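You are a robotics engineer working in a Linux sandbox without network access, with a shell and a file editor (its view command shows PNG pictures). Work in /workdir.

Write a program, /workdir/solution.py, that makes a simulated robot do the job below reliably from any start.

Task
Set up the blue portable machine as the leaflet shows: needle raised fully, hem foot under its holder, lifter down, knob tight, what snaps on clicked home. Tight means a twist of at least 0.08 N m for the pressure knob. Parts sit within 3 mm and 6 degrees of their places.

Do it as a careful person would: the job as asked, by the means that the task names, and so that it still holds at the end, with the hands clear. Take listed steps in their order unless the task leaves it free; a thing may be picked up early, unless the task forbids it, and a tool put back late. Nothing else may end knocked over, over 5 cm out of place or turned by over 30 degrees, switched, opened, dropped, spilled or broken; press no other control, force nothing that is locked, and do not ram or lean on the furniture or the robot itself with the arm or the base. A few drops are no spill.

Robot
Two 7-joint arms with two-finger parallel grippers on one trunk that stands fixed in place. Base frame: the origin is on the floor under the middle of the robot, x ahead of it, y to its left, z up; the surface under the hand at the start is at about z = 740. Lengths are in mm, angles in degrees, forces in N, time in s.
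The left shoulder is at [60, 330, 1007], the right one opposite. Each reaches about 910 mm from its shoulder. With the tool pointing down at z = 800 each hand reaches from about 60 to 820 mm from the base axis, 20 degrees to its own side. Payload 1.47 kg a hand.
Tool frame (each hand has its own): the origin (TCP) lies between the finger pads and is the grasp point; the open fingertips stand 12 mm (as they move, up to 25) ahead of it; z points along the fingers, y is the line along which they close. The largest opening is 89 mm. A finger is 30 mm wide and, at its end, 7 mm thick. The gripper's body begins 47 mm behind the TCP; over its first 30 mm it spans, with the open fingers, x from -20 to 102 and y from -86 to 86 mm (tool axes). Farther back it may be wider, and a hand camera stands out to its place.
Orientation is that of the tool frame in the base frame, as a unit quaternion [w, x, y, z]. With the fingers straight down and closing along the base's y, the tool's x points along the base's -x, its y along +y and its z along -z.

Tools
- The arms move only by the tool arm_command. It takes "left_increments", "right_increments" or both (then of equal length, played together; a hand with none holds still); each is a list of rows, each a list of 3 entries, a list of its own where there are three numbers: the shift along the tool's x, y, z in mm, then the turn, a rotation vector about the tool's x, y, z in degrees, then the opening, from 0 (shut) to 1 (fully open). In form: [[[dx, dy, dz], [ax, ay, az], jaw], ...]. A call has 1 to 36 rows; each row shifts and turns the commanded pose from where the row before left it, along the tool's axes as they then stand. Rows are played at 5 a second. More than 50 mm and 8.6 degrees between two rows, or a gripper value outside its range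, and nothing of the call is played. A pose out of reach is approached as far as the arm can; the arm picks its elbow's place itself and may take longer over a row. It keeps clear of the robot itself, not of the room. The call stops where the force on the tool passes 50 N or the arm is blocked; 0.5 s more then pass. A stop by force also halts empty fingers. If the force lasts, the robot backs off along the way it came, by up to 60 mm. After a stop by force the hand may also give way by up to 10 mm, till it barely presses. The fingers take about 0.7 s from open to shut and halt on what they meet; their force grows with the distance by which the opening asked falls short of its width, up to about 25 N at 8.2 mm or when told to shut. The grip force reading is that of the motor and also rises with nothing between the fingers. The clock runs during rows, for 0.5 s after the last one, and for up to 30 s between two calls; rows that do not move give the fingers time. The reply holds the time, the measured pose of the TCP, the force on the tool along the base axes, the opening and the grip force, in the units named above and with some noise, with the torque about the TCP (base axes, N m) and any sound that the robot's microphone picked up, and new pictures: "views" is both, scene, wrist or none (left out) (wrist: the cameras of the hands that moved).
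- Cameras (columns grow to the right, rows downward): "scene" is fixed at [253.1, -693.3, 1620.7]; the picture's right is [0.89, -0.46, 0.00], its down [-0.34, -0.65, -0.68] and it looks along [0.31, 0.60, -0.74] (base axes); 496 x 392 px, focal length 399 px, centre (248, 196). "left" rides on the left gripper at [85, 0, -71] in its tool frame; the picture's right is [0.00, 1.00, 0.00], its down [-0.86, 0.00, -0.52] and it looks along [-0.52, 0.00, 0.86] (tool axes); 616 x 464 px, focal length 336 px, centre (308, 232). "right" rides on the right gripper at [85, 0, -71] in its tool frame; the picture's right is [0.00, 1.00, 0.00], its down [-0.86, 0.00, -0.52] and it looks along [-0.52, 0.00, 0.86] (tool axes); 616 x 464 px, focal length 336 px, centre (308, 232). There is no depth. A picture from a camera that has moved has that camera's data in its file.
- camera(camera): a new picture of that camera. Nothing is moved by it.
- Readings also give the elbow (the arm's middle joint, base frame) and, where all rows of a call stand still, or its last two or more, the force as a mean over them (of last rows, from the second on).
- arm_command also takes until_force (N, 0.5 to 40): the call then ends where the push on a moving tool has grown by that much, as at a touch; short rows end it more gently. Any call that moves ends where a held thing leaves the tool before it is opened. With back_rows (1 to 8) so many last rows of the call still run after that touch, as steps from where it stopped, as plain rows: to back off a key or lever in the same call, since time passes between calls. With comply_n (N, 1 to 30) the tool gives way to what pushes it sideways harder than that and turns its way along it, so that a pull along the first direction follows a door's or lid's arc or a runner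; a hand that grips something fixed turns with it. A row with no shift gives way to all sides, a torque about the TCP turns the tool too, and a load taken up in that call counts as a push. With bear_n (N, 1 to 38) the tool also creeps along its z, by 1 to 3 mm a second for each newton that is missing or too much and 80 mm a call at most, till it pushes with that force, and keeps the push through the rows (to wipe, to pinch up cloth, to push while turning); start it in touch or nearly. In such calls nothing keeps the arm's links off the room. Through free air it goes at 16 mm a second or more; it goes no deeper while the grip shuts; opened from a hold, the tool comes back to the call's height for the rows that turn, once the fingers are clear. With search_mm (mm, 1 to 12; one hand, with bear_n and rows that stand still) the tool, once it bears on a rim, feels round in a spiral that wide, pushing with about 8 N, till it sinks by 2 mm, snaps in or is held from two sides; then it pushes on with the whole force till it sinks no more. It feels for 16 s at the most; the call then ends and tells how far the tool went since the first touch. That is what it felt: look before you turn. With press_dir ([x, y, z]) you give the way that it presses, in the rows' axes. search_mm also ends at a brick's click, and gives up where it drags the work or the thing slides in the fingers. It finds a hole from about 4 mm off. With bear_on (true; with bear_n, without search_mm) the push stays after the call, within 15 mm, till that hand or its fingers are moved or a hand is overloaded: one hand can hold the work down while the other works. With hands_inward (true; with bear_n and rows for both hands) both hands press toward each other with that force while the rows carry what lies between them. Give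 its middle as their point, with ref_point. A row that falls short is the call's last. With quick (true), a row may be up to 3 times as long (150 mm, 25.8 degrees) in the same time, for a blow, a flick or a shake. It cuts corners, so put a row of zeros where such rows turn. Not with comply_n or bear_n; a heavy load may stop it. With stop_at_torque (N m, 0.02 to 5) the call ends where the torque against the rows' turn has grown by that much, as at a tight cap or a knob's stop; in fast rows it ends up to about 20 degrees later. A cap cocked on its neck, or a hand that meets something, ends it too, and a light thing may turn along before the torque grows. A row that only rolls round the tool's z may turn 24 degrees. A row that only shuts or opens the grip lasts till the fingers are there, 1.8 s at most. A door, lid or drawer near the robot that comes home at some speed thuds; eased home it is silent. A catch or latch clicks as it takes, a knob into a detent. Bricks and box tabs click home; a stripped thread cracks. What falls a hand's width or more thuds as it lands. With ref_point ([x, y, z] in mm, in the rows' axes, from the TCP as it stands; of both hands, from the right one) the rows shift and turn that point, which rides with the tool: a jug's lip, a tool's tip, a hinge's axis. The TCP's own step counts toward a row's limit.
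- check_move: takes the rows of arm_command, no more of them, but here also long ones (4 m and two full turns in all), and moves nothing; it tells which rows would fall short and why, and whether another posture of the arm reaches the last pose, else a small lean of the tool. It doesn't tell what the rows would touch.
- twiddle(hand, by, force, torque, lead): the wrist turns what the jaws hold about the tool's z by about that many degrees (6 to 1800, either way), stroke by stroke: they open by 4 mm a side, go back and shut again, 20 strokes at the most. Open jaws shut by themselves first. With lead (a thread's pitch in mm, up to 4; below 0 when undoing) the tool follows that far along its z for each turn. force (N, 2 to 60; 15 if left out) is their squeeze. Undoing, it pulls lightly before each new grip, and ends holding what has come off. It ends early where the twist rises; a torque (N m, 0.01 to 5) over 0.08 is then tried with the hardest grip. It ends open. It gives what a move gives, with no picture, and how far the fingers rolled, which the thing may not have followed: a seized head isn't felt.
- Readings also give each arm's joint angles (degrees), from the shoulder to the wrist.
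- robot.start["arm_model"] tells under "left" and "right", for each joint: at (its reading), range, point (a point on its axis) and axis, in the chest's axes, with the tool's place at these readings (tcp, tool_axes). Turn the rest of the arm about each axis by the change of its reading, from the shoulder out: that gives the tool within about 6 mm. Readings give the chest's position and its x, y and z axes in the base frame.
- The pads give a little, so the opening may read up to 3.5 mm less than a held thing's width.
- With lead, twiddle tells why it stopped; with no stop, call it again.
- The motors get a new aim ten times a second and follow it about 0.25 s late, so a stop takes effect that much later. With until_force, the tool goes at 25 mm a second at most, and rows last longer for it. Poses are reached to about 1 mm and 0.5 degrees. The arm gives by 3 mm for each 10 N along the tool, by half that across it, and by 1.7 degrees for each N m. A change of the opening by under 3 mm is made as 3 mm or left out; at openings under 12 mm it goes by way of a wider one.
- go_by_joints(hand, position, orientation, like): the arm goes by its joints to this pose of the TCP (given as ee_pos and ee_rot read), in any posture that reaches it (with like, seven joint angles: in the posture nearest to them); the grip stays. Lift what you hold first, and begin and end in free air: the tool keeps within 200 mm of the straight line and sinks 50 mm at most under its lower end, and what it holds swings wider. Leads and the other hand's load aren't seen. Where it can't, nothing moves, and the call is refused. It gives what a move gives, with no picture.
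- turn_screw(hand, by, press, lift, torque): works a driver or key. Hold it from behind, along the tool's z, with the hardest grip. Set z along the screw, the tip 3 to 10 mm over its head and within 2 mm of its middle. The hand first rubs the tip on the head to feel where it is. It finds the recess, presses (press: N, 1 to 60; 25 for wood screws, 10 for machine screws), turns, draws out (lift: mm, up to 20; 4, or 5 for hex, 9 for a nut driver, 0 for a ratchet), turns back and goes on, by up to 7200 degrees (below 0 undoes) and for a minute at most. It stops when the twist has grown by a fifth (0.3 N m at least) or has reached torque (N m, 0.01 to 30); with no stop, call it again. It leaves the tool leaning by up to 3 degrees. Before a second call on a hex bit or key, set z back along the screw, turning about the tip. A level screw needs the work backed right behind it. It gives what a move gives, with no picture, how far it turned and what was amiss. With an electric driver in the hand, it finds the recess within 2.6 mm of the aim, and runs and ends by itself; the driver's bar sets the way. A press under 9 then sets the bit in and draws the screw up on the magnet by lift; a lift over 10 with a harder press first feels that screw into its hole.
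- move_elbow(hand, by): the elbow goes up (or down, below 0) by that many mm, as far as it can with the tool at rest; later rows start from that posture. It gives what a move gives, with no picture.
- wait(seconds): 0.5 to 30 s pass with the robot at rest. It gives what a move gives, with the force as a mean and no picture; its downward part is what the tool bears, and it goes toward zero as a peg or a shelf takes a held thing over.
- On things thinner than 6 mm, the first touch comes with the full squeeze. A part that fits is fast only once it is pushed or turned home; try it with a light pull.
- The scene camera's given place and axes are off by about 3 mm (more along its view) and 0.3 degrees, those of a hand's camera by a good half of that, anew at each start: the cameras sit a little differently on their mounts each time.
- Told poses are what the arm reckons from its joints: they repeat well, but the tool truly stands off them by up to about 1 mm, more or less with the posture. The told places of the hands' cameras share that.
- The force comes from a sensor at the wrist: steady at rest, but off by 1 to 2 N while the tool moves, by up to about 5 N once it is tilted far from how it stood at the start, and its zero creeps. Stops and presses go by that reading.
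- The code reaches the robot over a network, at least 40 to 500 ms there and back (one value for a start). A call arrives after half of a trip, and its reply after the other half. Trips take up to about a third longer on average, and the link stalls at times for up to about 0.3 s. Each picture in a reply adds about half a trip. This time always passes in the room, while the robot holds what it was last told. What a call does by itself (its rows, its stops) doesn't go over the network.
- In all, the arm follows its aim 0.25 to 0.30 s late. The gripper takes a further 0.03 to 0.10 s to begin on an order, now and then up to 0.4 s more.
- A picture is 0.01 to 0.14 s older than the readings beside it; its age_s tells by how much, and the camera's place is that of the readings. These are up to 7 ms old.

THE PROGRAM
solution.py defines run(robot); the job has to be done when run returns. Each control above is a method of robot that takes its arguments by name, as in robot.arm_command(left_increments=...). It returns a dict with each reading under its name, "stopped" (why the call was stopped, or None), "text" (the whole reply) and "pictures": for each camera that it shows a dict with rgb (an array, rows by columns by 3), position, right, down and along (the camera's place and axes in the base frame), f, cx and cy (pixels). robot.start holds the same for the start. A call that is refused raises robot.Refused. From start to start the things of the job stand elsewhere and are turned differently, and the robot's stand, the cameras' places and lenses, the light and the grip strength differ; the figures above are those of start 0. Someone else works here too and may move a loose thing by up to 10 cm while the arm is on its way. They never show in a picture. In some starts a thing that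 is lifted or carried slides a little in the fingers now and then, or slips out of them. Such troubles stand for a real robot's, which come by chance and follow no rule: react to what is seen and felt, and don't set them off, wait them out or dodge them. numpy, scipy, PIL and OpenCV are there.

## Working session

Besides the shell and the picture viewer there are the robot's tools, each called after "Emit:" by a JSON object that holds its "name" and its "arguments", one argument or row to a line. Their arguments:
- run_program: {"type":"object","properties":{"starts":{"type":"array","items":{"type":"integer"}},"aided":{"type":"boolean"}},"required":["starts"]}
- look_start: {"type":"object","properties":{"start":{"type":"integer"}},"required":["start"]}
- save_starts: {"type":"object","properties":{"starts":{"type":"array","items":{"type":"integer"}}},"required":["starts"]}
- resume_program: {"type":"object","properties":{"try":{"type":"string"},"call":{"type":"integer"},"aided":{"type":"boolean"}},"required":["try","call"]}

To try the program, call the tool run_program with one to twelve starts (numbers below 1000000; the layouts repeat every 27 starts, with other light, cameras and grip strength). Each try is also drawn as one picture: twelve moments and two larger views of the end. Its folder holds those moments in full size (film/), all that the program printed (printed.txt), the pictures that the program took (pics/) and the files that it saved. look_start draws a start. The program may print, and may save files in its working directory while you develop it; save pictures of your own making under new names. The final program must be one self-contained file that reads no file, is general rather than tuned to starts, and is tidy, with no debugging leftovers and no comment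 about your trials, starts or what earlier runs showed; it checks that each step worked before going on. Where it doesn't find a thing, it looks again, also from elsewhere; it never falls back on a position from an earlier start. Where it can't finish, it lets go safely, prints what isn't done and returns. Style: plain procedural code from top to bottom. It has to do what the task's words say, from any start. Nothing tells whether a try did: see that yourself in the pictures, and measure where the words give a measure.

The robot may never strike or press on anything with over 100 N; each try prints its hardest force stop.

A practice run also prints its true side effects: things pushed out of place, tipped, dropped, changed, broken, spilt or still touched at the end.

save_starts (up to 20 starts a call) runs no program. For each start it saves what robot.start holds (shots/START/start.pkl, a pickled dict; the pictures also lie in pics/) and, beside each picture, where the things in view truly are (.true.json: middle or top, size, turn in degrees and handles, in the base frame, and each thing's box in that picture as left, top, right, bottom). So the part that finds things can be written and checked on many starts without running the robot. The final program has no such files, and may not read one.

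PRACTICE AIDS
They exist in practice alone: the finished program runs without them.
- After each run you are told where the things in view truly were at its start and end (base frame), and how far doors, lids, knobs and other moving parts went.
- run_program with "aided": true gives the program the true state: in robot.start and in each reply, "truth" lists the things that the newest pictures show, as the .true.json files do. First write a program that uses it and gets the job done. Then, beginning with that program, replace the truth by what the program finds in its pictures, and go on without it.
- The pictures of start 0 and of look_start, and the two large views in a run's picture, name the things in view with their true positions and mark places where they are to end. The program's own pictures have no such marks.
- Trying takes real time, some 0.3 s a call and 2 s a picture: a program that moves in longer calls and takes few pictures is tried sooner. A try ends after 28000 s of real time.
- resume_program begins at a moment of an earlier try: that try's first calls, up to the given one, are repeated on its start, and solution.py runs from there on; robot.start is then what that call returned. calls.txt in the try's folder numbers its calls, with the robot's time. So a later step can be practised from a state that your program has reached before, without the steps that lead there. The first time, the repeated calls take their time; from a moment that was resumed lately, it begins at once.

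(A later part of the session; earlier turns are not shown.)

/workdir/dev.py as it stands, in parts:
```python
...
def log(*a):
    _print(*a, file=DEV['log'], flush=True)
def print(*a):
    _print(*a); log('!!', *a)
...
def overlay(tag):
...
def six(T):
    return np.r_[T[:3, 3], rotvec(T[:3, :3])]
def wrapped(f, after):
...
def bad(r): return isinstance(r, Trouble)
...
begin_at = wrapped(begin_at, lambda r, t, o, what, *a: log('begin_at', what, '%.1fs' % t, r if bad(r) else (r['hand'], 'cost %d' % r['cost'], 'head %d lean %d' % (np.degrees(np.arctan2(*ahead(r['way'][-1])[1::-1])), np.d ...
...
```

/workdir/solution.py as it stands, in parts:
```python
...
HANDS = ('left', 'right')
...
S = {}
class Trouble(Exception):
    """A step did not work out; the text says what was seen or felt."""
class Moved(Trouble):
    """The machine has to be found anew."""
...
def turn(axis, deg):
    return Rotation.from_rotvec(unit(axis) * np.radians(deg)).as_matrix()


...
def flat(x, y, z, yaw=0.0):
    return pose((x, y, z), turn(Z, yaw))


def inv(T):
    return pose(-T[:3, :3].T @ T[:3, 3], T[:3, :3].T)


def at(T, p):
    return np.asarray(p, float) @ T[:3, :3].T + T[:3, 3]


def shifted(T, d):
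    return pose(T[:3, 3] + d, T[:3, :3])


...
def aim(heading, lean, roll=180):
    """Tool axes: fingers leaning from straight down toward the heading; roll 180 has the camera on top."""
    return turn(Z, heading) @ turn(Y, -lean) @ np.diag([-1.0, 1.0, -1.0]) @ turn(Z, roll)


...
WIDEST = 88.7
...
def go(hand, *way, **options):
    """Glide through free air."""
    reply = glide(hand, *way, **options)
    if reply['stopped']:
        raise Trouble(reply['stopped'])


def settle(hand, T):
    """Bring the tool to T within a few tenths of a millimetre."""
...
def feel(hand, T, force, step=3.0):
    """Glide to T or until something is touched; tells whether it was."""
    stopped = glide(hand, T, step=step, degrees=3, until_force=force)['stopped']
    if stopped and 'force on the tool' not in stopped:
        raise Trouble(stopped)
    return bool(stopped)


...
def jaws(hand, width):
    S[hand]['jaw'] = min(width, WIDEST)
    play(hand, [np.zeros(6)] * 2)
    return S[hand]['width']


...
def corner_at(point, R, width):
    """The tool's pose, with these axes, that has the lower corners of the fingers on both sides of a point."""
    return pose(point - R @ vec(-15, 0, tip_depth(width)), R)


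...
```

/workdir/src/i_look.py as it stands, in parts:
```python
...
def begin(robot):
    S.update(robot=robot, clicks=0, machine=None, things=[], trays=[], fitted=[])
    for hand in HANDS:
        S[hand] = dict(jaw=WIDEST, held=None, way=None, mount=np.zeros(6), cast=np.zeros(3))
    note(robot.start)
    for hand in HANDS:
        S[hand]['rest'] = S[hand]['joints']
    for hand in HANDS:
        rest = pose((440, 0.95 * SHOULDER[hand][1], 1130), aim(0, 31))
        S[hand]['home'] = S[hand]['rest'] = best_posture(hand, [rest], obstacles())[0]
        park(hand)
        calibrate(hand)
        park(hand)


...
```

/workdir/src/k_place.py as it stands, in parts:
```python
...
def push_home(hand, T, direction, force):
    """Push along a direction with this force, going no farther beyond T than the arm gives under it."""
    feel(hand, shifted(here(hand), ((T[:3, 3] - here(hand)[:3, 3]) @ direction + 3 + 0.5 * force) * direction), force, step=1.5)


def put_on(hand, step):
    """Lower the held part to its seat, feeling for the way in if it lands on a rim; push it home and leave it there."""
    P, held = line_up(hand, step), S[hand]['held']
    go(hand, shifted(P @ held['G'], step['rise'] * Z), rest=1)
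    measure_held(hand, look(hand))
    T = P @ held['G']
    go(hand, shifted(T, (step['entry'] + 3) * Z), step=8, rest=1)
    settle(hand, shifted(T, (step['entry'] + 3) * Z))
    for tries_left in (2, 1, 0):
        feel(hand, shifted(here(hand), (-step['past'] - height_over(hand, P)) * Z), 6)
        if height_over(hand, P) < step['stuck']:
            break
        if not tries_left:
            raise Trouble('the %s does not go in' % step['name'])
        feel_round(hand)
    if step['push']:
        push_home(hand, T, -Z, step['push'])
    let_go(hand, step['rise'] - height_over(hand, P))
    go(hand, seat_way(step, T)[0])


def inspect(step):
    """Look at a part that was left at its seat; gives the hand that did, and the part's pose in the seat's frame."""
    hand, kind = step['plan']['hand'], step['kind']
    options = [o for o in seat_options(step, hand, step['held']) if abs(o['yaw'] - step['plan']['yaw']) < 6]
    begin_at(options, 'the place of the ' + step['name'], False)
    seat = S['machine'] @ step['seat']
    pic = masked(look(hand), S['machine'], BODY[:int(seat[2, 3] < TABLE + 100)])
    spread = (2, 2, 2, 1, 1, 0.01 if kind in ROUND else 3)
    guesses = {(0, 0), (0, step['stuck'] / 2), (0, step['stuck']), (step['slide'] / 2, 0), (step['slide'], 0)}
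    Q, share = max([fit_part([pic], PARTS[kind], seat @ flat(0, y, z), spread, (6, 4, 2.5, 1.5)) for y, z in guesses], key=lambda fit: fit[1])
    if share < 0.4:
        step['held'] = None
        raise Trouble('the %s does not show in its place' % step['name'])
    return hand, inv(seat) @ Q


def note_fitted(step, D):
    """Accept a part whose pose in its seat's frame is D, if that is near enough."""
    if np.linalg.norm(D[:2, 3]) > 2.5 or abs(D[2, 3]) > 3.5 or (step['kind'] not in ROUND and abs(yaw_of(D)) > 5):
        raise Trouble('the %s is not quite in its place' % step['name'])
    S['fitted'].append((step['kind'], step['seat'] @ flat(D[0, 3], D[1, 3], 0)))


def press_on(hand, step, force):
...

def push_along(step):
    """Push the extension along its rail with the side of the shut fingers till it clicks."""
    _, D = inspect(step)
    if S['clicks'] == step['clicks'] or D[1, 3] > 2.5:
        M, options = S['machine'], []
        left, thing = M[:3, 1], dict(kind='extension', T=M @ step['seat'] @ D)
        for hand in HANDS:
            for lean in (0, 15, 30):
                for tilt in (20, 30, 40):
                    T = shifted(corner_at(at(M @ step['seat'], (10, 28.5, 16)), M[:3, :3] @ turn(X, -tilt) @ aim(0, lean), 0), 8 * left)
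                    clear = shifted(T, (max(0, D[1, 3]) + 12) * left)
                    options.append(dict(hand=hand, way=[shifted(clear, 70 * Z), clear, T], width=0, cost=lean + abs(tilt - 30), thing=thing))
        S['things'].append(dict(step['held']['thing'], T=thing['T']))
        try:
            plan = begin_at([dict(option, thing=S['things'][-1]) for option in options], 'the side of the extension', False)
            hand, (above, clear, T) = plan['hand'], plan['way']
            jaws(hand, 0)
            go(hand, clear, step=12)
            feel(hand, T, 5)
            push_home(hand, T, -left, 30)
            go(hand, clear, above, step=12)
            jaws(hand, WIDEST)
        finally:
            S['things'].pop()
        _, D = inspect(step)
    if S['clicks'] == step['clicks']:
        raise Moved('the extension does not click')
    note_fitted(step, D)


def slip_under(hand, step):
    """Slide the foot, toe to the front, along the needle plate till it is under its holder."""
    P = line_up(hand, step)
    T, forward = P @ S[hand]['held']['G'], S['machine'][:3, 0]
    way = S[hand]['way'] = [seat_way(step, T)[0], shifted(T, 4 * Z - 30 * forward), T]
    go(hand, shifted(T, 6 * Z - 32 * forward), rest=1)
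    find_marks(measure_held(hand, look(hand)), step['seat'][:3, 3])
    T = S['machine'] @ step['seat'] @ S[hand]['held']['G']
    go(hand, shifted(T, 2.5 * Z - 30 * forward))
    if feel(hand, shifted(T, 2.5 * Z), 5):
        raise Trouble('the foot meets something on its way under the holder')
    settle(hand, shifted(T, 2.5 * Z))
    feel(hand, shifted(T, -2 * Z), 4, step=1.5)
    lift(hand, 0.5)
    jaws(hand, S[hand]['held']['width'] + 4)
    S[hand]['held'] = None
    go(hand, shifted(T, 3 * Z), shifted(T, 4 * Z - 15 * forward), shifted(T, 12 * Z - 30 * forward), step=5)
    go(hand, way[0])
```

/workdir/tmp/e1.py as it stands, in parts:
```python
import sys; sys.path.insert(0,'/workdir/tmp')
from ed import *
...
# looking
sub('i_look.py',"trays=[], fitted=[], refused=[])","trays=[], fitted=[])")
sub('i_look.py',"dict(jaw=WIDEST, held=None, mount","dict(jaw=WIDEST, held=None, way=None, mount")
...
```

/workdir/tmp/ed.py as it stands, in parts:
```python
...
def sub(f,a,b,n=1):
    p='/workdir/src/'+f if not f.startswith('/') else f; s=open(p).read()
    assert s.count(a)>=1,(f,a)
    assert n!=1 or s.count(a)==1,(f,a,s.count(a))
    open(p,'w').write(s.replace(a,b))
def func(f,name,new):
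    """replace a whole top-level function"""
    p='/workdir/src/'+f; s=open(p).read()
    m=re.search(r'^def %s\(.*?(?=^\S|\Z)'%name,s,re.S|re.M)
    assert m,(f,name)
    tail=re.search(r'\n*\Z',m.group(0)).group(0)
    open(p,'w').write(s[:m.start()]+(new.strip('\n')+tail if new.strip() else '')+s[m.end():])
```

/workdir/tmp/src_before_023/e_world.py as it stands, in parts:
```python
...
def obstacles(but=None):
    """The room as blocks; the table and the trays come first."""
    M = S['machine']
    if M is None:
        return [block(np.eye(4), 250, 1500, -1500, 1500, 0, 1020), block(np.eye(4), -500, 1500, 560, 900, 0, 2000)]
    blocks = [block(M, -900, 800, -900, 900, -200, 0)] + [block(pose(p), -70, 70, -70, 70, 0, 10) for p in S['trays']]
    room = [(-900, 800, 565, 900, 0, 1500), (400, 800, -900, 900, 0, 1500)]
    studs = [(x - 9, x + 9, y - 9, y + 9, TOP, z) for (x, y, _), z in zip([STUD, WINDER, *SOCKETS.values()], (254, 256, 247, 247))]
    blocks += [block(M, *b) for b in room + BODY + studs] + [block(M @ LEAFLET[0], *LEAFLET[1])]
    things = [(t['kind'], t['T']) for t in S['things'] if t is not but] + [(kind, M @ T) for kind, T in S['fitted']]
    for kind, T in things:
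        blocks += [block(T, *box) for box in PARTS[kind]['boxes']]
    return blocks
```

```bash
cd /workdir; cat src/l_controls.py src/m_job.py; echo ------; cat dev.py; echo -----; cat x4.py; cat lg.py; cat tmp/ed.py; cat dv.py; cat build.py
```

```text
# ---------------------------------------------------------------- the wheel and the lifter

def mark_angle(pic):
    """The angle of the wheel's red mark, from the back over the top, in degrees."""
    angles = np.arange(0, 360.0, 1.0)
    rays = np.c_[np.cos(np.radians(angles)), 0 * angles, np.sin(np.radians(angles))]
    points = at(S['machine'], WHEEL + rays[:, None] * np.arange(13, 25, 1.0)[:, None])
    redness = np.mean(np.clip(sample(pic['tone'], project(pic, points))[..., 0] - 0.3, 0, 0.6) * shows(pic, points), 1)
    if redness.max() < 0.1:
        raise Trouble('the red mark of the wheel does not show')
    offsets = wrap(angles - angles[redness.argmax()])
    return angles[redness.argmax()] + np.average(offsets, weights=redness * (np.abs(offsets) < 15))


def wheel_pose(lean, back=0):
    """The tool's pose with its fingers around the wheel and its camera before the wheel's face."""
    R = S['machine'][:3, :3] @ aim(0, lean, -90)
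    return pose(at(S['machine'], WHEEL) - R[:, 2] * (13 + back), R)


def raise_needle():
    """Turn the wheel stroke by stroke, its top toward the front, till its red mark is on top."""
    hand, stroke = 'right', 35
    options = [dict(hand=hand, way=[wheel_pose(lean, 55), wheel_pose(lean), wheel_pose(lean + stroke)], width=WIDEST, cost=0, lean=lean)
               for lean in range(-10, 66, 5)]
    first = lean = begin_at(options, 'the wheel', False)['lean']
    jaws(hand, WIDEST)
    find_marks(look(hand), WINDER)
    go(hand, wheel_pose(lean), step=10, rest=1)

    def roll_to(end):
        go(hand, *[wheel_pose(a) for a in np.linspace(lean, end, int(abs(end - lean) / 5) + 2)[1:]], rest=1)
        return end

    for _ in range(10):
        todo = (90 - mark_angle(look(hand)) + 90) % 360 - 90
        if abs(todo) < 3:
            break
        if not first - 8 < lean + todo < first + stroke + 4:
            lean = roll_to(first if todo > 0 else first + stroke)
        if not 50 < jaws(hand, 0) < 62:
            jaws(hand, WIDEST)
            break
        lean = roll_to(np.clip(lean + todo, first - 8, first + stroke + 4))
        jaws(hand, WIDEST)
    go(hand, wheel_pose(lean, 55), step=10)
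    if abs(todo) >= 3:
        raise Trouble('the red mark of the wheel does not come to the top')


def paddle_at(angle):
    """The pose, in the room, of the lifter when it is turned down by this angle."""
    return S['machine'] @ pose(LIFTER, turn(Y, -angle))


def lifter_angle(pic):
    points = np.array([(x, y, 3.5) for x in np.arange(-57, -34, 3) for y in np.arange(-10, 11, 4)])
    angles = np.arange(-10, 71, 2)
    red = np.array([coloured(pic, at(paddle_at(a), points), 'red') for a in angles])
    if red.max() < 0.4:
        raise Trouble('the lifter does not show')
    return angles[red > red.max() - 0.1].mean()


def lower_lifter():
    """Press the lifter's paddle down along its arc with the shut fingers."""
    options = []
    for hand in HANDS:
        for lean in (84, 88, 92):
            way = [corner_at(at(paddle_at(a), (-53, 0, 3)), S['machine'][:3, :3] @ aim(0, lean), 0) for a in (-8, 20, 48)]
            options.append(dict(hand=hand, way=[shifted(way[0], -70 * ahead(way[0]))] + way, width=0, cost=abs(lean - 88)))
    plan = begin_at(options, 'the lifter', False)
    hand, R = plan['hand'], plan['way'][0][:3, :3]
    jaws(hand, WIDEST)
    if lifter_angle(look(hand)) > 43:
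        return
    jaws(hand, 0)
    go(hand, plan['way'][1], step=10)
    for angle in range(0, 49, 8):
        if feel(hand, corner_at(at(paddle_at(angle), (-53, 0, 3)), R, 0), 15):
            break
    go(hand, shifted(here(hand), 4 * Z - 6 * ahead(here(hand))), shifted(here(hand), 10 * Z - 40 * ahead(here(hand))), plan['way'][0], step=10)
    jaws(hand, WIDEST)
    if lifter_angle(look(hand)) <= 43:
        raise Trouble('the lifter does not stay down')
# ---------------------------------------------------------------- the job

TRIES = 6


def part_step(name, kind, seat, holds, entry, **more):
    """One part of the leaflet.

    seat: its place in the machine's frame; entry: how high over that it first meets the machine;
    stuck: from what height on it has not found its way in; past: how far beyond the seat the fingers may aim;
    rise, up, back: where the tool waits over the seat and looks from; push: the force that it gets while still held;
    press: the opening and the height at which fingertips can press on it."""
    step = dict(name=name, kind=kind, seat=flat(*seat), holds=holds, other_holds=[], entry=entry, stuck=3.5, past=2.5,
                rise=entry + 12, up=8, back=48, slide=0, free=seat[2] > TOP, swings=(), snaps=False, push=0, press=None,
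                place=put_on, finish=see_home, held=None)
    return {**step, **more}


def part_steps():
    """The parts in the leaflet's order."""
    def holds(width, height, *leans):
        return [hold(width, height, lean, cost=25 * k) for k, lean in enumerate(leans)]

    def on_post(side, z):
        return (*SOCKETS[side][:2], z)

    cover_holds = [hold(width, 3.8, lean, 0, RIB, yaw, (0, -15, 15, -30, 30), cost=abs(lean - 25))
                   for width, yaw in ((5.2, 0), (5.2, 180), (25.2, 90), (25.2, -90)) for lean in (10, 25, 38, 52)]
    extension_holds = {yaw: [hold(57, 26, lean, x, 0, yaw, (0, -10, 10), cost=abs(x) + abs(lean - 25))
                             for lean in (0, 25, 40, 55) for x in (0, -20, 20)] for yaw in (0, 180)}
    foot_holds = [hold(11, 1.3, lean, 5, 0, yaw) for yaw in (0, 180) for lean in (25, 45)]
    return [
        part_step('bobbin case', 'case', (0, 0, 38.5), holds(32.5, 7.5, 52), 6, rise=32, press=(24, 13)),
        part_step('wound bobbin', 'bobbin', (0, 0, 42.2), holds(20.8, 6.5, 52), 9.5, rise=28, stuck=7, past=-3.8, thread='red'),
        part_step('hook cover', 'cover', (0, 0, 58.5), [hold(5.2, 3.8, 52, 1, RIB)], 4, other_holds=cover_holds,
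                  back=62, stuck=2.8, snaps=True, press=(0, 3)),
        part_step('bed extension', 'extension', (33, 71.5, 12), extension_holds[0], 7, other_holds=extension_holds[180],
                  rise=25, slide=17, back=70, up=35, finish=push_along),
        part_step('empty bobbin', 'bobbin', WINDER, holds(20.8, 1.2, 40, 52, 64), 17.5,
                  stuck=6, snaps=True, push=25, press=(8, 11.5), thread=None),
        part_step('pressure knob', 'knob', STUD, holds(26, 3, 27, 38), 15, stuck=10, swings=(45, -45), finish=tighten),
        *[part_step(side + ' spool post', 'post', on_post(side, 238.5), holds(6, 14, 42, 54), 8.5,
                    stuck=5.5, snaps=True, push=24, press=(8, 13)) for side in HANDS],
        *[part_step(side + ' felt', 'felt', on_post(side, 251.5), holds(29.5, -1.5, 40, 52), 62, press=(10, 5)) for side in HANDS],
        *[part_step(colour + ' reel', 'reel', on_post(side, 256.5), holds(30, 14, 40, 52), 57, press=(10, 42), thread=colour)
          for side, colour in zip(HANDS, ('red', 'yellow'))],
        *[part_step(side + ' spool cap', 'cap', on_post(side, 298.5), holds(14, 4.5, 40, 52), 15,
                    stuck=11, snaps=True, push=18, press=(16, 4)) for side in HANDS],
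        part_step('hem foot', 'foot', (47.5, 0.5, BED), [hold(11, 1.3, lean, 3, cost=5 * abs(lean - 68)) for lean in (68, 70)], 0,
                  other_holds=foot_holds, rise=2, back=60, up=22, place=slip_under),
    ]


def fit(step):
    """Bring a part to its seat, unless it was last seen there, and make it fast."""
    if not step['held'] or any(map(holding, HANDS)):
        step['place'](fetch(step), step)
    step['finish'](step)


def persist(action, *what):
    """Do something, trying again after trouble."""
    moved = False
    for tries_left in range(TRIES - 1, -1, -1):
        try:
            if moved:
                find_machine()
                moved = False
            return action(*what)
        except Trouble as trouble:
            for hand in HANDS:
                holding(hand)
                back_out(hand)
            if not tries_left:
                raise
            print('Trying again:', trouble)
            moved = moved or isinstance(trouble, Moved)


def run(robot):
    steps = part_steps()
    try:
        begin(robot)
        notice(find_machine(), PARTS, S['machine'][:3, 3], 450)
        for view in AROUND[2::-1]:
            survey(*view)
        for step in steps[:-1]:
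            persist(fit, step)
        persist(raise_needle)
        persist(fit, steps[-1])
        persist(lower_lifter)
    except Trouble as trouble:
        print('Not done:', trouble)
    for hand in HANDS:
        park(hand)
------

# ---- development only
import time, pickle, traceback, base64
np.set_printoptions(precision=1, suppress=True, linewidth=200)
KEYS = {(359, 157, 1155): 0, (352, 172, 1133): 1, (380, 92, 1154): 2, (392, 246, 1094): 3, (366, 140, 1112): 4, (383, 87, 1076): 5, (373, 118, 1132): 6, (415, 205, 1081): 7, (337, 201, 1166): 8, (340, 195, 1162): 9, (363, 147, 1155): 10, (372, 122, 1126): 11, (361, 152, 1139): 12, (332, 208, 1182): 13, (362, 147, 1136): 14, (444, 336, 1121): 15, (362, 150, 1138): 16, (346, 184, 1172): 17, (370, 128, 1103): 18, (349, 176, 1119): 19}
DEV = dict(n=-1, pic=-1, h='left', log=open('log.txt', 'w'), clock=0, fit=None)
_print = print
def log(*a):
    _print(*a, file=DEV['log'], flush=True)
def print(*a):
    _print(*a); log('!!', *a)
def start_id(robot):
    p = np.array(robot.start['left_ee_pos'])
    return next((n for k, n in KEYS.items() if np.abs(p - k).max() < 2), None)
_note = note
def note(reply):
    r = _note(reply)
    DEV['n'] += 1; DEV['clock'] = reply['clock']
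    extra = [l for l in reply['text'].split('\n') if not l.startswith(('left_', 'right_', 'left joints', 'right joints', 'clock', 'chest', 'It is shown', 'truth', 'stops so far'))]
    h = DEV['h']
    if DEV['n']:
        log('  #%d t%.0f %s' % (DEV['n'], reply['clock'], h[0]), S[h]['T'][:3, 3], 'F', S[h]['force'], 'tz %.2f' % (S[h]['torque'] @ S[h]['T'][:3, 2]), 'w', S[h]['width'], DEV.pop('what', ''), ' | '.join(extra).replace('; the commanded pose is now the measured one', '')[:300])
    return r
_play = play
def play(hand, rows, **o):
    DEV['h'] = hand; DEV['what'] = ' '.join('%s=%s' % (k, v) for k, v in o.items() if k != 'press_dir')
    return _play(hand, rows, **o)
_travel = travel
def travel(hand, goal):
    DEV['h'] = hand; DEV['what'] = 'travel'
    if type(S['robot']).__name__ != 'Spy':
        rb = S['robot']; g = rb.go_by_joints
        class Spy:
            spied = True
            def __getattr__(self, k): return getattr(rb, k)
            def go_by_joints(self, **k):
                q0 = S[k['hand']]['joints']
                try: r = g(**k)
                except rb.Refused as e:
                    log('   refused', q0.round().tolist(), np.round(k['like']).tolist(), str(e)[:300]); raise
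                q = np.array(r[k['hand'] + '_joint angles'])
                if np.abs(q - k['like']).max() > 6: log('   OTHER POSTURE', q0.round().tolist(), np.round(k['like']).tolist(), q.round().tolist())
                return r
        S['robot'] = Spy()
    r = _travel(hand, goal)
    if not r: log('travel refused')
    return r
_look = look
def look(h):
    p = _look(h); DEV['n'] += 1; DEV['pic'] += 1; p['n'] = DEV['pic']
    log('  #%d P%d picture %s w %.1f' % (DEV['n'], p['n'], h, S[h]['width']))
    return p
_fit_edges = fit_edges
def fit_edges(pics, models, *a, **k):
    x, share = _fit_edges(pics, models, *a, **k)
    DEV['fit'] = pics, models(x), share
    return x, share
def overlay(tag):
    pics, models, share = DEV['fit']
    pic = pics[-1]; uv = project(pic, models[-1][:, :3]); ok = shows(pic, models[-1][:, :3])
    if not ok.any(): ok[:] = True
    r = np.clip(np.ptp(uv[ok], axis=0).max() / 2 + 15, 50, 260); s = 200 / r; o = (uv[ok].max(0) + uv[ok].min(0)) / 2 - r
    im = cv2.warpAffine(pic['rgb'][:, :, ::-1], np.array([[s, 0, -o[0] * s], [0, s, -o[1] * s]]), (400, 400), flags=cv2.INTER_CUBIC)
    im = np.clip(255 * (im / 255 * 1.1) ** 0.8, 0, 255).astype(np.uint8)
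    for p, k in zip(np.clip((uv - o) * s, -999, 999), ok):
        cv2.circle(im, (int(p[0] * 8), int(p[1] * 8)), 7, (0, 255, 0) if k else (0, 0, 255), -1, cv2.LINE_AA, 3)
    cv2.putText(im, '%d %s %.2f' % (pic.get('n', -1), tag, share), (3, 14), 0, 0.5, (0, 255, 255), 1)
    cv2.imwrite('dbg_%03d_%s.jpg' % (pic.get('n', -1), tag), im)
    return share
def six(T):
    return np.r_[T[:3, 3], rotvec(T[:3, :3])]
def wrapped(f, after):
    def g(*a, **k):
        t = time.process_time()
        try: r = f(*a, **k)
        except Trouble as e:
            after(e, time.process_time() - t, *a); raise
        after(r, time.process_time() - t, *a)
        return r
    return g
def bad(r): return isinstance(r, Trouble)
calibrate = wrapped(calibrate, lambda r, t, h: (log('mount', h, S[h]['mount'].tolist()), log('cast', h, S[h]['cast'].tolist())))
find_machine = wrapped(find_machine, lambda r, t: bad(r) or log('machine', [*map(float, S['machine'][:3, 3].round(2)), round(float(yaw_of(S['machine'])), 2)]))
notice = wrapped(notice, lambda r, t, *a: log('notice %.1fs' % t, ' '.join('%s(%d,%d,%d|%d %.2f%s)' % (v['kind'], *v['T'][:3, 3], yaw_of(v['T']), v['score'], ' ' + (thread_of(v) or '') if v['kind'] in ('bobbin', 'reel') else '') for v in r)))
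locate = wrapped(locate, lambda r, t, pics, kind, T: log('locate', kind, six(r[0]), '%.2f' % r[1], overlay('loc') and ''))
find_marks = wrapped(find_marks, lambda r, t, *a: log('marks', r if bad(r) else r[0], '%.2f' % overlay('marks'), 'M', S['machine'][:3, 3], '%.2f' % yaw_of(S['machine'])))
begin_at = wrapped(begin_at, lambda r, t, o, what, *a: log('begin_at', what, '%.1fs' % t, r if bad(r) else (r['hand'], 'cost %d' % r['cost'], 'head %d lean %d' % (np.degrees(np.arctan2(*ahead(r['way'][-1])[1::-1])), np.degrees(np.arccos(np.clip(-r['way'][-1][2, 2], -1, 1)))), S[r['hand']]['joints'].round().tolist())))
_measure_held = measure_held
def measure_held(hand, pic):
    G = S[hand]['held'] and S[hand]['held']['G']
    try: return _measure_held(hand, pic)
    finally:
        if S[hand]['held']: log('held moved', six(G @ inv(S[hand]['held']['G'])), '%.2f' % overlay('held'))
lower = wrapped(lower, lambda r, t, *a: log('lowered to', r))
press_on = wrapped(press_on, lambda r, t, *a: log('pressed, high', r))
inspect = wrapped(inspect, lambda r, t, hand, step, P: log('inspect', '%.2f' % overlay('insp')))
note_fitted = wrapped(note_fitted, lambda r, t, step, Q: log('fitted', step['name'], six(inv(S['machine'] @ step['seat']) @ Q), 'clicks', S['clicks'], overlay('fit') and ''))
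mark_angle = wrapped(mark_angle, lambda r, t, pic: log('mark', r))
lifter_angle = wrapped(lifter_angle, lambda r, t, pic: log('lifter', r))
_persist = persist
def persist(action, *what):
    log('=====', action.__name__, what[0]['name'] if what else '', 'call', DEV['n'], 't %.0f' % DEV['clock'], 'cpu %.0f' % time.process_time())
    pickle.dump({k: v for k, v in S.items() if k != 'robot'}, open('state_%04d.pkl' % DEV['n'], 'wb'))
    return _persist(action, *what)
def only(robot, names, views=(2, 1, 0)):
    steps = {s['name']: s for s in part_steps()}
    try:
        begin(robot)
        notice(find_machine(), PARTS, S['machine'][:3, 3], 450)
        for k in views: survey(*AROUND[k])
        for name in names:
            try: persist(fit, steps[name]) if name in steps else persist(globals()[name])
            except Trouble as e:
                print('Not done:', name, e)
                if any(S[h]['held'] for h in HANDS): break
        for hand in HANDS: park(hand)
    except Exception:
        print(traceback.format_exc())
    _print('\n' * 2000)

def resume(robot, state=None, **jaw):
    S.update(robot=robot, clicks=0, machine=None, things=[], trays=[], fitted=[], refused=[])
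    for hand in HANDS: S[hand] = dict(jaw=WIDEST, held=None, mount=np.zeros(6), cast=np.zeros(3))
    if state: S.update(pickle.loads(base64.b64decode(state)))
    note(robot.start)
    for hand in HANDS: S[hand]['jaw'] = jaw.get(hand, S[hand]['width'])
-----
TRIES = 2
def run(robot):
    n = start_id(robot)
    A = ['bobbin case', 'wound bobbin', 'hook cover', 'bed extension']
    B = ['raise_needle', 'hem foot', 'lower_lifter']
    C = ['empty bobbin', 'pressure knob']
    D = ['left spool post', 'left felt', 'red reel', 'left spool cap']
    only(robot, *{6: (A, (2, 0)), 12: (A[2:], (2,)), 7: (B, (0,)), 15: (B, (0,)), 2: (C, (0,)), 13: (D, (1,))}[n])
"""python3 lg.py 16.12 [from to]  - short log; with a range of calls, the full lines"""
import sys,re
a,b=sys.argv[1].split('.');L=open('runs/%03d_start%s/log.txt'%(int(a),b)).read().split('\n')
lo,hi=(int(sys.argv[2]),int(sys.argv[3])) if len(sys.argv)>3 else (None,None)
n=0
for l in L:
    m=re.match(r'  #(\d+)',l)
    if m: n=int(m.group(1))
    l=l.replace('; the commanded pose now lies on the row\'s line, as far along as the tool got','').replace('the force on the tool changed by as much as was asked','touch')
    l=re.sub(r'(\d)\.0\b',r'\1',re.sub(r' +',' ',l)).replace('[ ','[').replace(' ]',']')
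    if lo is not None:
        if lo<=n<=hi: print(l[:230])
    elif l.startswith(('mount','cast')) or 'a place to look from' in l: pass
    elif not m or re.search('heard|blocked|leant|passed|left the|short|slid',l): print(l[:170] if m else '%d %s'%(n,l[:150]))
import re,sys
def sub(f,a,b,n=1):
    p='/workdir/src/'+f if not f.startswith('/') else f; s=open(p).read()
    assert s.count(a)>=1,(f,a)
    assert n!=1 or s.count(a)==1,(f,a,s.count(a))
    open(p,'w').write(s.replace(a,b))
def func(f,name,new):
    """replace a whole top-level function"""
    p='/workdir/src/'+f; s=open(p).read()
    m=re.search(r'^def %s\(.*?(?=^\S|\Z)'%name,s,re.S|re.M)
    assert m,(f,name)
    tail=re.search(r'\n*\Z',m.group(0)).group(0)
    open(p,'w').write(s[:m.start()]+(new.strip('\n')+tail if new.strip() else '')+s[m.end():])
"""offline helpers"""
import json,glob,pickle,os,sys
import numpy as np,cv2
from geo import tile
def source(names=None):
    fs=sorted(glob.glob('/workdir/src/[a-y]_*.py'))
    return ''.join(open(f).read() for f in fs)
exec(compile(source(),'src','exec'))
def raw(f):
    f=f.replace('.png','').replace('.json','')
    d=json.load(open(f+'.json'));d['rgb']=cv2.imread(f+'.png')[:,:,::-1].copy();return d
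def rawn(run,n,h='*'):
    return raw(glob.glob(f'/workdir/runs/{run:03d}_*/pics/{n:03d}_{h}.png')[0])
def simple(d,x=np.zeros(6)):
    u,s,vt=np.linalg.svd(np.array([d['right'],d['down'],d['along']]).T)
    return dict(rgb=d['rgb'],T=pose(d['position'],u@vt)@nudge(x),f=d['f'],centre=vec(d['cx']-.5,d['cy']-.5),soft=cv2.GaussianBlur(d['rgb'].astype(np.float32),(0,0),0.7),hidden=np.zeros(d['rgb'].shape[:2],np.uint8))
def show(pic,models=(),ctr=None,r=50,s=6,gain=1.2,text=None):
    if isinstance(models,np.ndarray): models=[models]
    uvs=[project(pic,m[...,:3].reshape(-1,3)) for m in models]
    if r is None:
        o=np.zeros(2);size=(int(616*s),int(464*s))
    else:
        if ctr is None: ctr=(uvs[0].max(0)+uvs[0].min(0))/2
        o=np.round(ctr)-r;size=(int(2*r*s),int(2*r*s))
    im=cv2.warpAffine(pic['rgb'][:,:,::-1],np.array([[s,0,-o[0]*s],[0,s,-o[1]*s]],float),size,flags=cv2.INTER_CUBIC)
    im=np.clip(255*(im/255.*gain)**0.8,0,255).astype(np.uint8)
    for uv,col in zip(uvs,[(0,255,0),(255,0,255),(0,255,255),(255,255,0),(0,0,255)]*9):
        for p in np.clip((uv-o)*s,-9999,9999): cv2.circle(im,(int(round(p[0]*8)),int(round(p[1]*8))),8,col,-1,cv2.LINE_AA,3)
    if text: cv2.putText(im,str(text),(3,14),0,0.5,(0,255,255),1)
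    return im
np.set_printoptions(precision=2,suppress=True,linewidth=160)
def rdir(run):
    if isinstance(run,str) and '.' in run: a,b=run.split('.'); return '/workdir/runs/%03d_start%d'%(int(a),int(b))
    return glob.glob('/workdir/runs/%03d_*'%int(run))[0]
def picfiles(run): return sorted([f for f in glob.glob(rdir(run)+'/pics/*.png') if not os.path.basename(f).startswith('000_')],key=lambda f:int(os.path.basename(f).split('_')[0]))
def printed(run): return open(rdir(run)+("/log.txt" if os.path.exists(rdir(run)+"/log.txt") else "/printed.txt")).read()
def mounts(run):
    import re
    return {h:np.array(eval(v)) for h,v in re.findall(r'mount (\w+) (\[.*\])',printed(run))}
def pic(run,k):
    """k-th picture of a run, developed as the program would"""
    import re
    f=picfiles(run)[k];h='left' if 'left' in os.path.basename(f) else 'right'
    w=[float(v) for v in re.findall(r'picture \w+ w (\S+)',printed(run))]
    p=develop(raw(f),mounts(run).get(h,np.zeros(6)),cast(run,h),w[k] if k<len(w) else 88.7);p['hand']=h;p['width']=w[k] if k<len(w) else 88.7
    return p

def truthof(run,k=None):
    """all things seen (latest) up to picture k"""
    T={}
    for f in sorted(glob.glob(rdir(run)+'/truth_*.json'),key=lambda f:int(f.split('_')[-1][:-5])):
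        for t in json.load(open(f)):
            if not any(np.allclose(t['centre'],u['centre'],atol=2) for u in T.get(t['name'],[])): T.setdefault(t['name'],[]).append(t)
    return T
def machine_truth(run):
    import re
    return flat(*eval(re.search(r'machine (\[.*\])',printed(run)).group(1)))

import functools
@functools.lru_cache(None)
def cast(run,h):
    import re
    m=re.search(r'cast %s (\[.*\])'%h,printed(run))
    if m: return np.array(eval(m.group(1)))
    f=[f for f in picfiles(run) if h in os.path.basename(f)][0]
    return colour_cast(develop(raw(f),np.zeros(6),np.zeros(3),88.7))
NAMES={'bobbin case':'case','wound bobbin':'bobbin','unwound bobbin':'bobbin','pressure knob':'knob','spool post':'post','spool felt':'felt','cotton reel':'reel','spool cap':'cap','rolled hem foot':'foot','hook cover':'cover','bed extension':'extension'}
import glob,sys
src=''.join(open(f).read() for f in sorted(glob.glob('/workdir/src/[a-y]_*.py')))
for f in sys.argv[1:]: src+=open(f).read()
open('/workdir/solution.py','w').write(src)
compile(src,'s','exec')
```

```bash
cd /workdir; cat > tmp/e2.py <<'EOF'
import sys; sys.path.insert(0,'/workdir/tmp')
from ed import *
sub('e_world.py',"for kind, T in S['fitted']]","for kind, T in S['fitted'] + S['placed']]")
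sub('i_look.py',"trays=[], fitted=[])","trays=[], fitted=[], placed=[])")
sub('k_place.py',"""    settle(hand, shifted(T, (step['entry'] + 3) * Z))
""","""    settle(hand, shifted(T, (step['entry'] + 3) * Z))
    S['placed'] = [(step['kind'], step['seat'] @ flat(0, step['slide'], 0))]
""")
sub('k_place.py',"""        step['held'] = None
        raise Trouble('the %s does not show in its place' % step['name'])
""","""        S['placed'] = []
        raise Trouble('the %s does not show in its place' % step['name'])
    S['placed'] = [(kind, inv(S['machine']) @ Q)]
""")
sub('k_place.py',"""    S['fitted'].append((step['kind'], step['seat'] @ flat(D[0, 3], D[1, 3], 0)))
""","""    S['fitted'].append((step['kind'], step['seat'] @ flat(D[0, 3], D[1, 3], 0)))
    S['placed'] = []
""")
func('k_place.py','push_along','''
def push_along(step):
    """Push the extension along its rail with the side of the shut fingers till it clicks."""
    _, D = inspect(step)
    if S['clicks'] == step['clicks'] or D[1, 3] > 2.5:
        M, options = S['machine'], []
        side, left = at(M @ step['seat'], (10, 28.5, 16)), M[:3, 1]
        for lean in (0, 15, 30):
            for tilt in (20, 30, 40):
                T = shifted(corner_at(side, M[:3, :3] @ turn(X, -tilt) @ aim(0, lean), 0), 8 * left)
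                clear = shifted(T, (max(0, D[1, 3]) + 12) * left)
                options += [dict(hand=hand, way=[shifted(clear, 70 * Z), clear, T], width=0, cost=lean + abs(tilt - 30)) for hand in HANDS]
        plan = begin_at(options, 'the side of the extension', False)
        hand, (above, clear, T) = plan['hand'], plan['way']
        jaws(hand, 0)
        go(hand, clear, step=12)
        feel(hand, T, 5)
        push_home(hand, T, -left, 30)
        go(hand, clear, above, step=12)
        jaws(hand, WIDEST)
        _, D = inspect(step)
    if S['clicks'] == step['clicks']:
        raise Moved('the extension does not click')
    note_fitted(step, D)
''')
sub('k_place.py',"""    settle(hand, shifted(T, 2.5 * Z))
""","""    settle(hand, shifted(T, 2.5 * Z))
    S['placed'] = [('foot', step['seat'])]
""")
sub('m_job.py',"""    if not step['held'] or any(map(holding, HANDS)):
""","""    if not S['placed'] or any(map(holding, HANDS)):
        S['placed'] = []
""")
sub('m_job.py',"place=put_on, finish=see_home, held=None)","place=put_on, finish=see_home)")
D='/workdir/dev.py'
sub(D,"""lower = wrapped(lower, lambda r, t, *a: log('lowered to', r))
press_on = wrapped(press_on, lambda r, t, *a: log('pressed, high', r))
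inspect = wrapped(inspect, lambda r, t, hand, step, P: log('inspect', '%.2f' % overlay('insp')))
note_fitted = wrapped(note_fitted, lambda r, t, step, Q: log('fitted', step['name'], six(inv(S['machine'] @ step['seat']) @ Q), 'clicks', S['clicks'], overlay('fit') and ''))
""","""height_over = wrapped(height_over, lambda r, t, *a: log('   height %.1f' % r))
press_on = wrapped(press_on, lambda r, t, *a: log('pressed', a[2]))
twist_on = wrapped(twist_on, lambda r, t, *a: log('   twist %.3f' % r))
inspect = wrapped(inspect, lambda r, t, step: log('inspect', r if bad(r) else six(r[1]), '%.2f' % overlay('insp')))
note_fitted = wrapped(note_fitted, lambda r, t, step, Q: log('fitted' if not bad(r) else 'NOT FITTED', step['name'], six(Q), 'clicks', S['clicks']))
""")
sub(D,"""    S.update(robot=robot, clicks=0, machine=None, things=[], trays=[], fitted=[], refused=[])
    for hand in HANDS: S[hand] = dict(jaw=WIDEST, held=None, mount=np.zeros(6), cast=np.zeros(3))
""","""    S.update(robot=robot, clicks=0, machine=None, things=[], trays=[], fitted=[], placed=[])
    for hand in HANDS: S[hand] = dict(jaw=WIDEST, held=None, way=None, mount=np.zeros(6), cast=np.zeros(3))
""")
sub(D,"""                print('Not done:', name, e)
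""","""                print('Not done:', name, e); S['placed'] = []
""")
EOF
python3 tmp/e2.py && python3 build.py dev.py x4.py && python3 -m pyflakes solution.py 2>/dev/null | head
```

```text
(no output)
```

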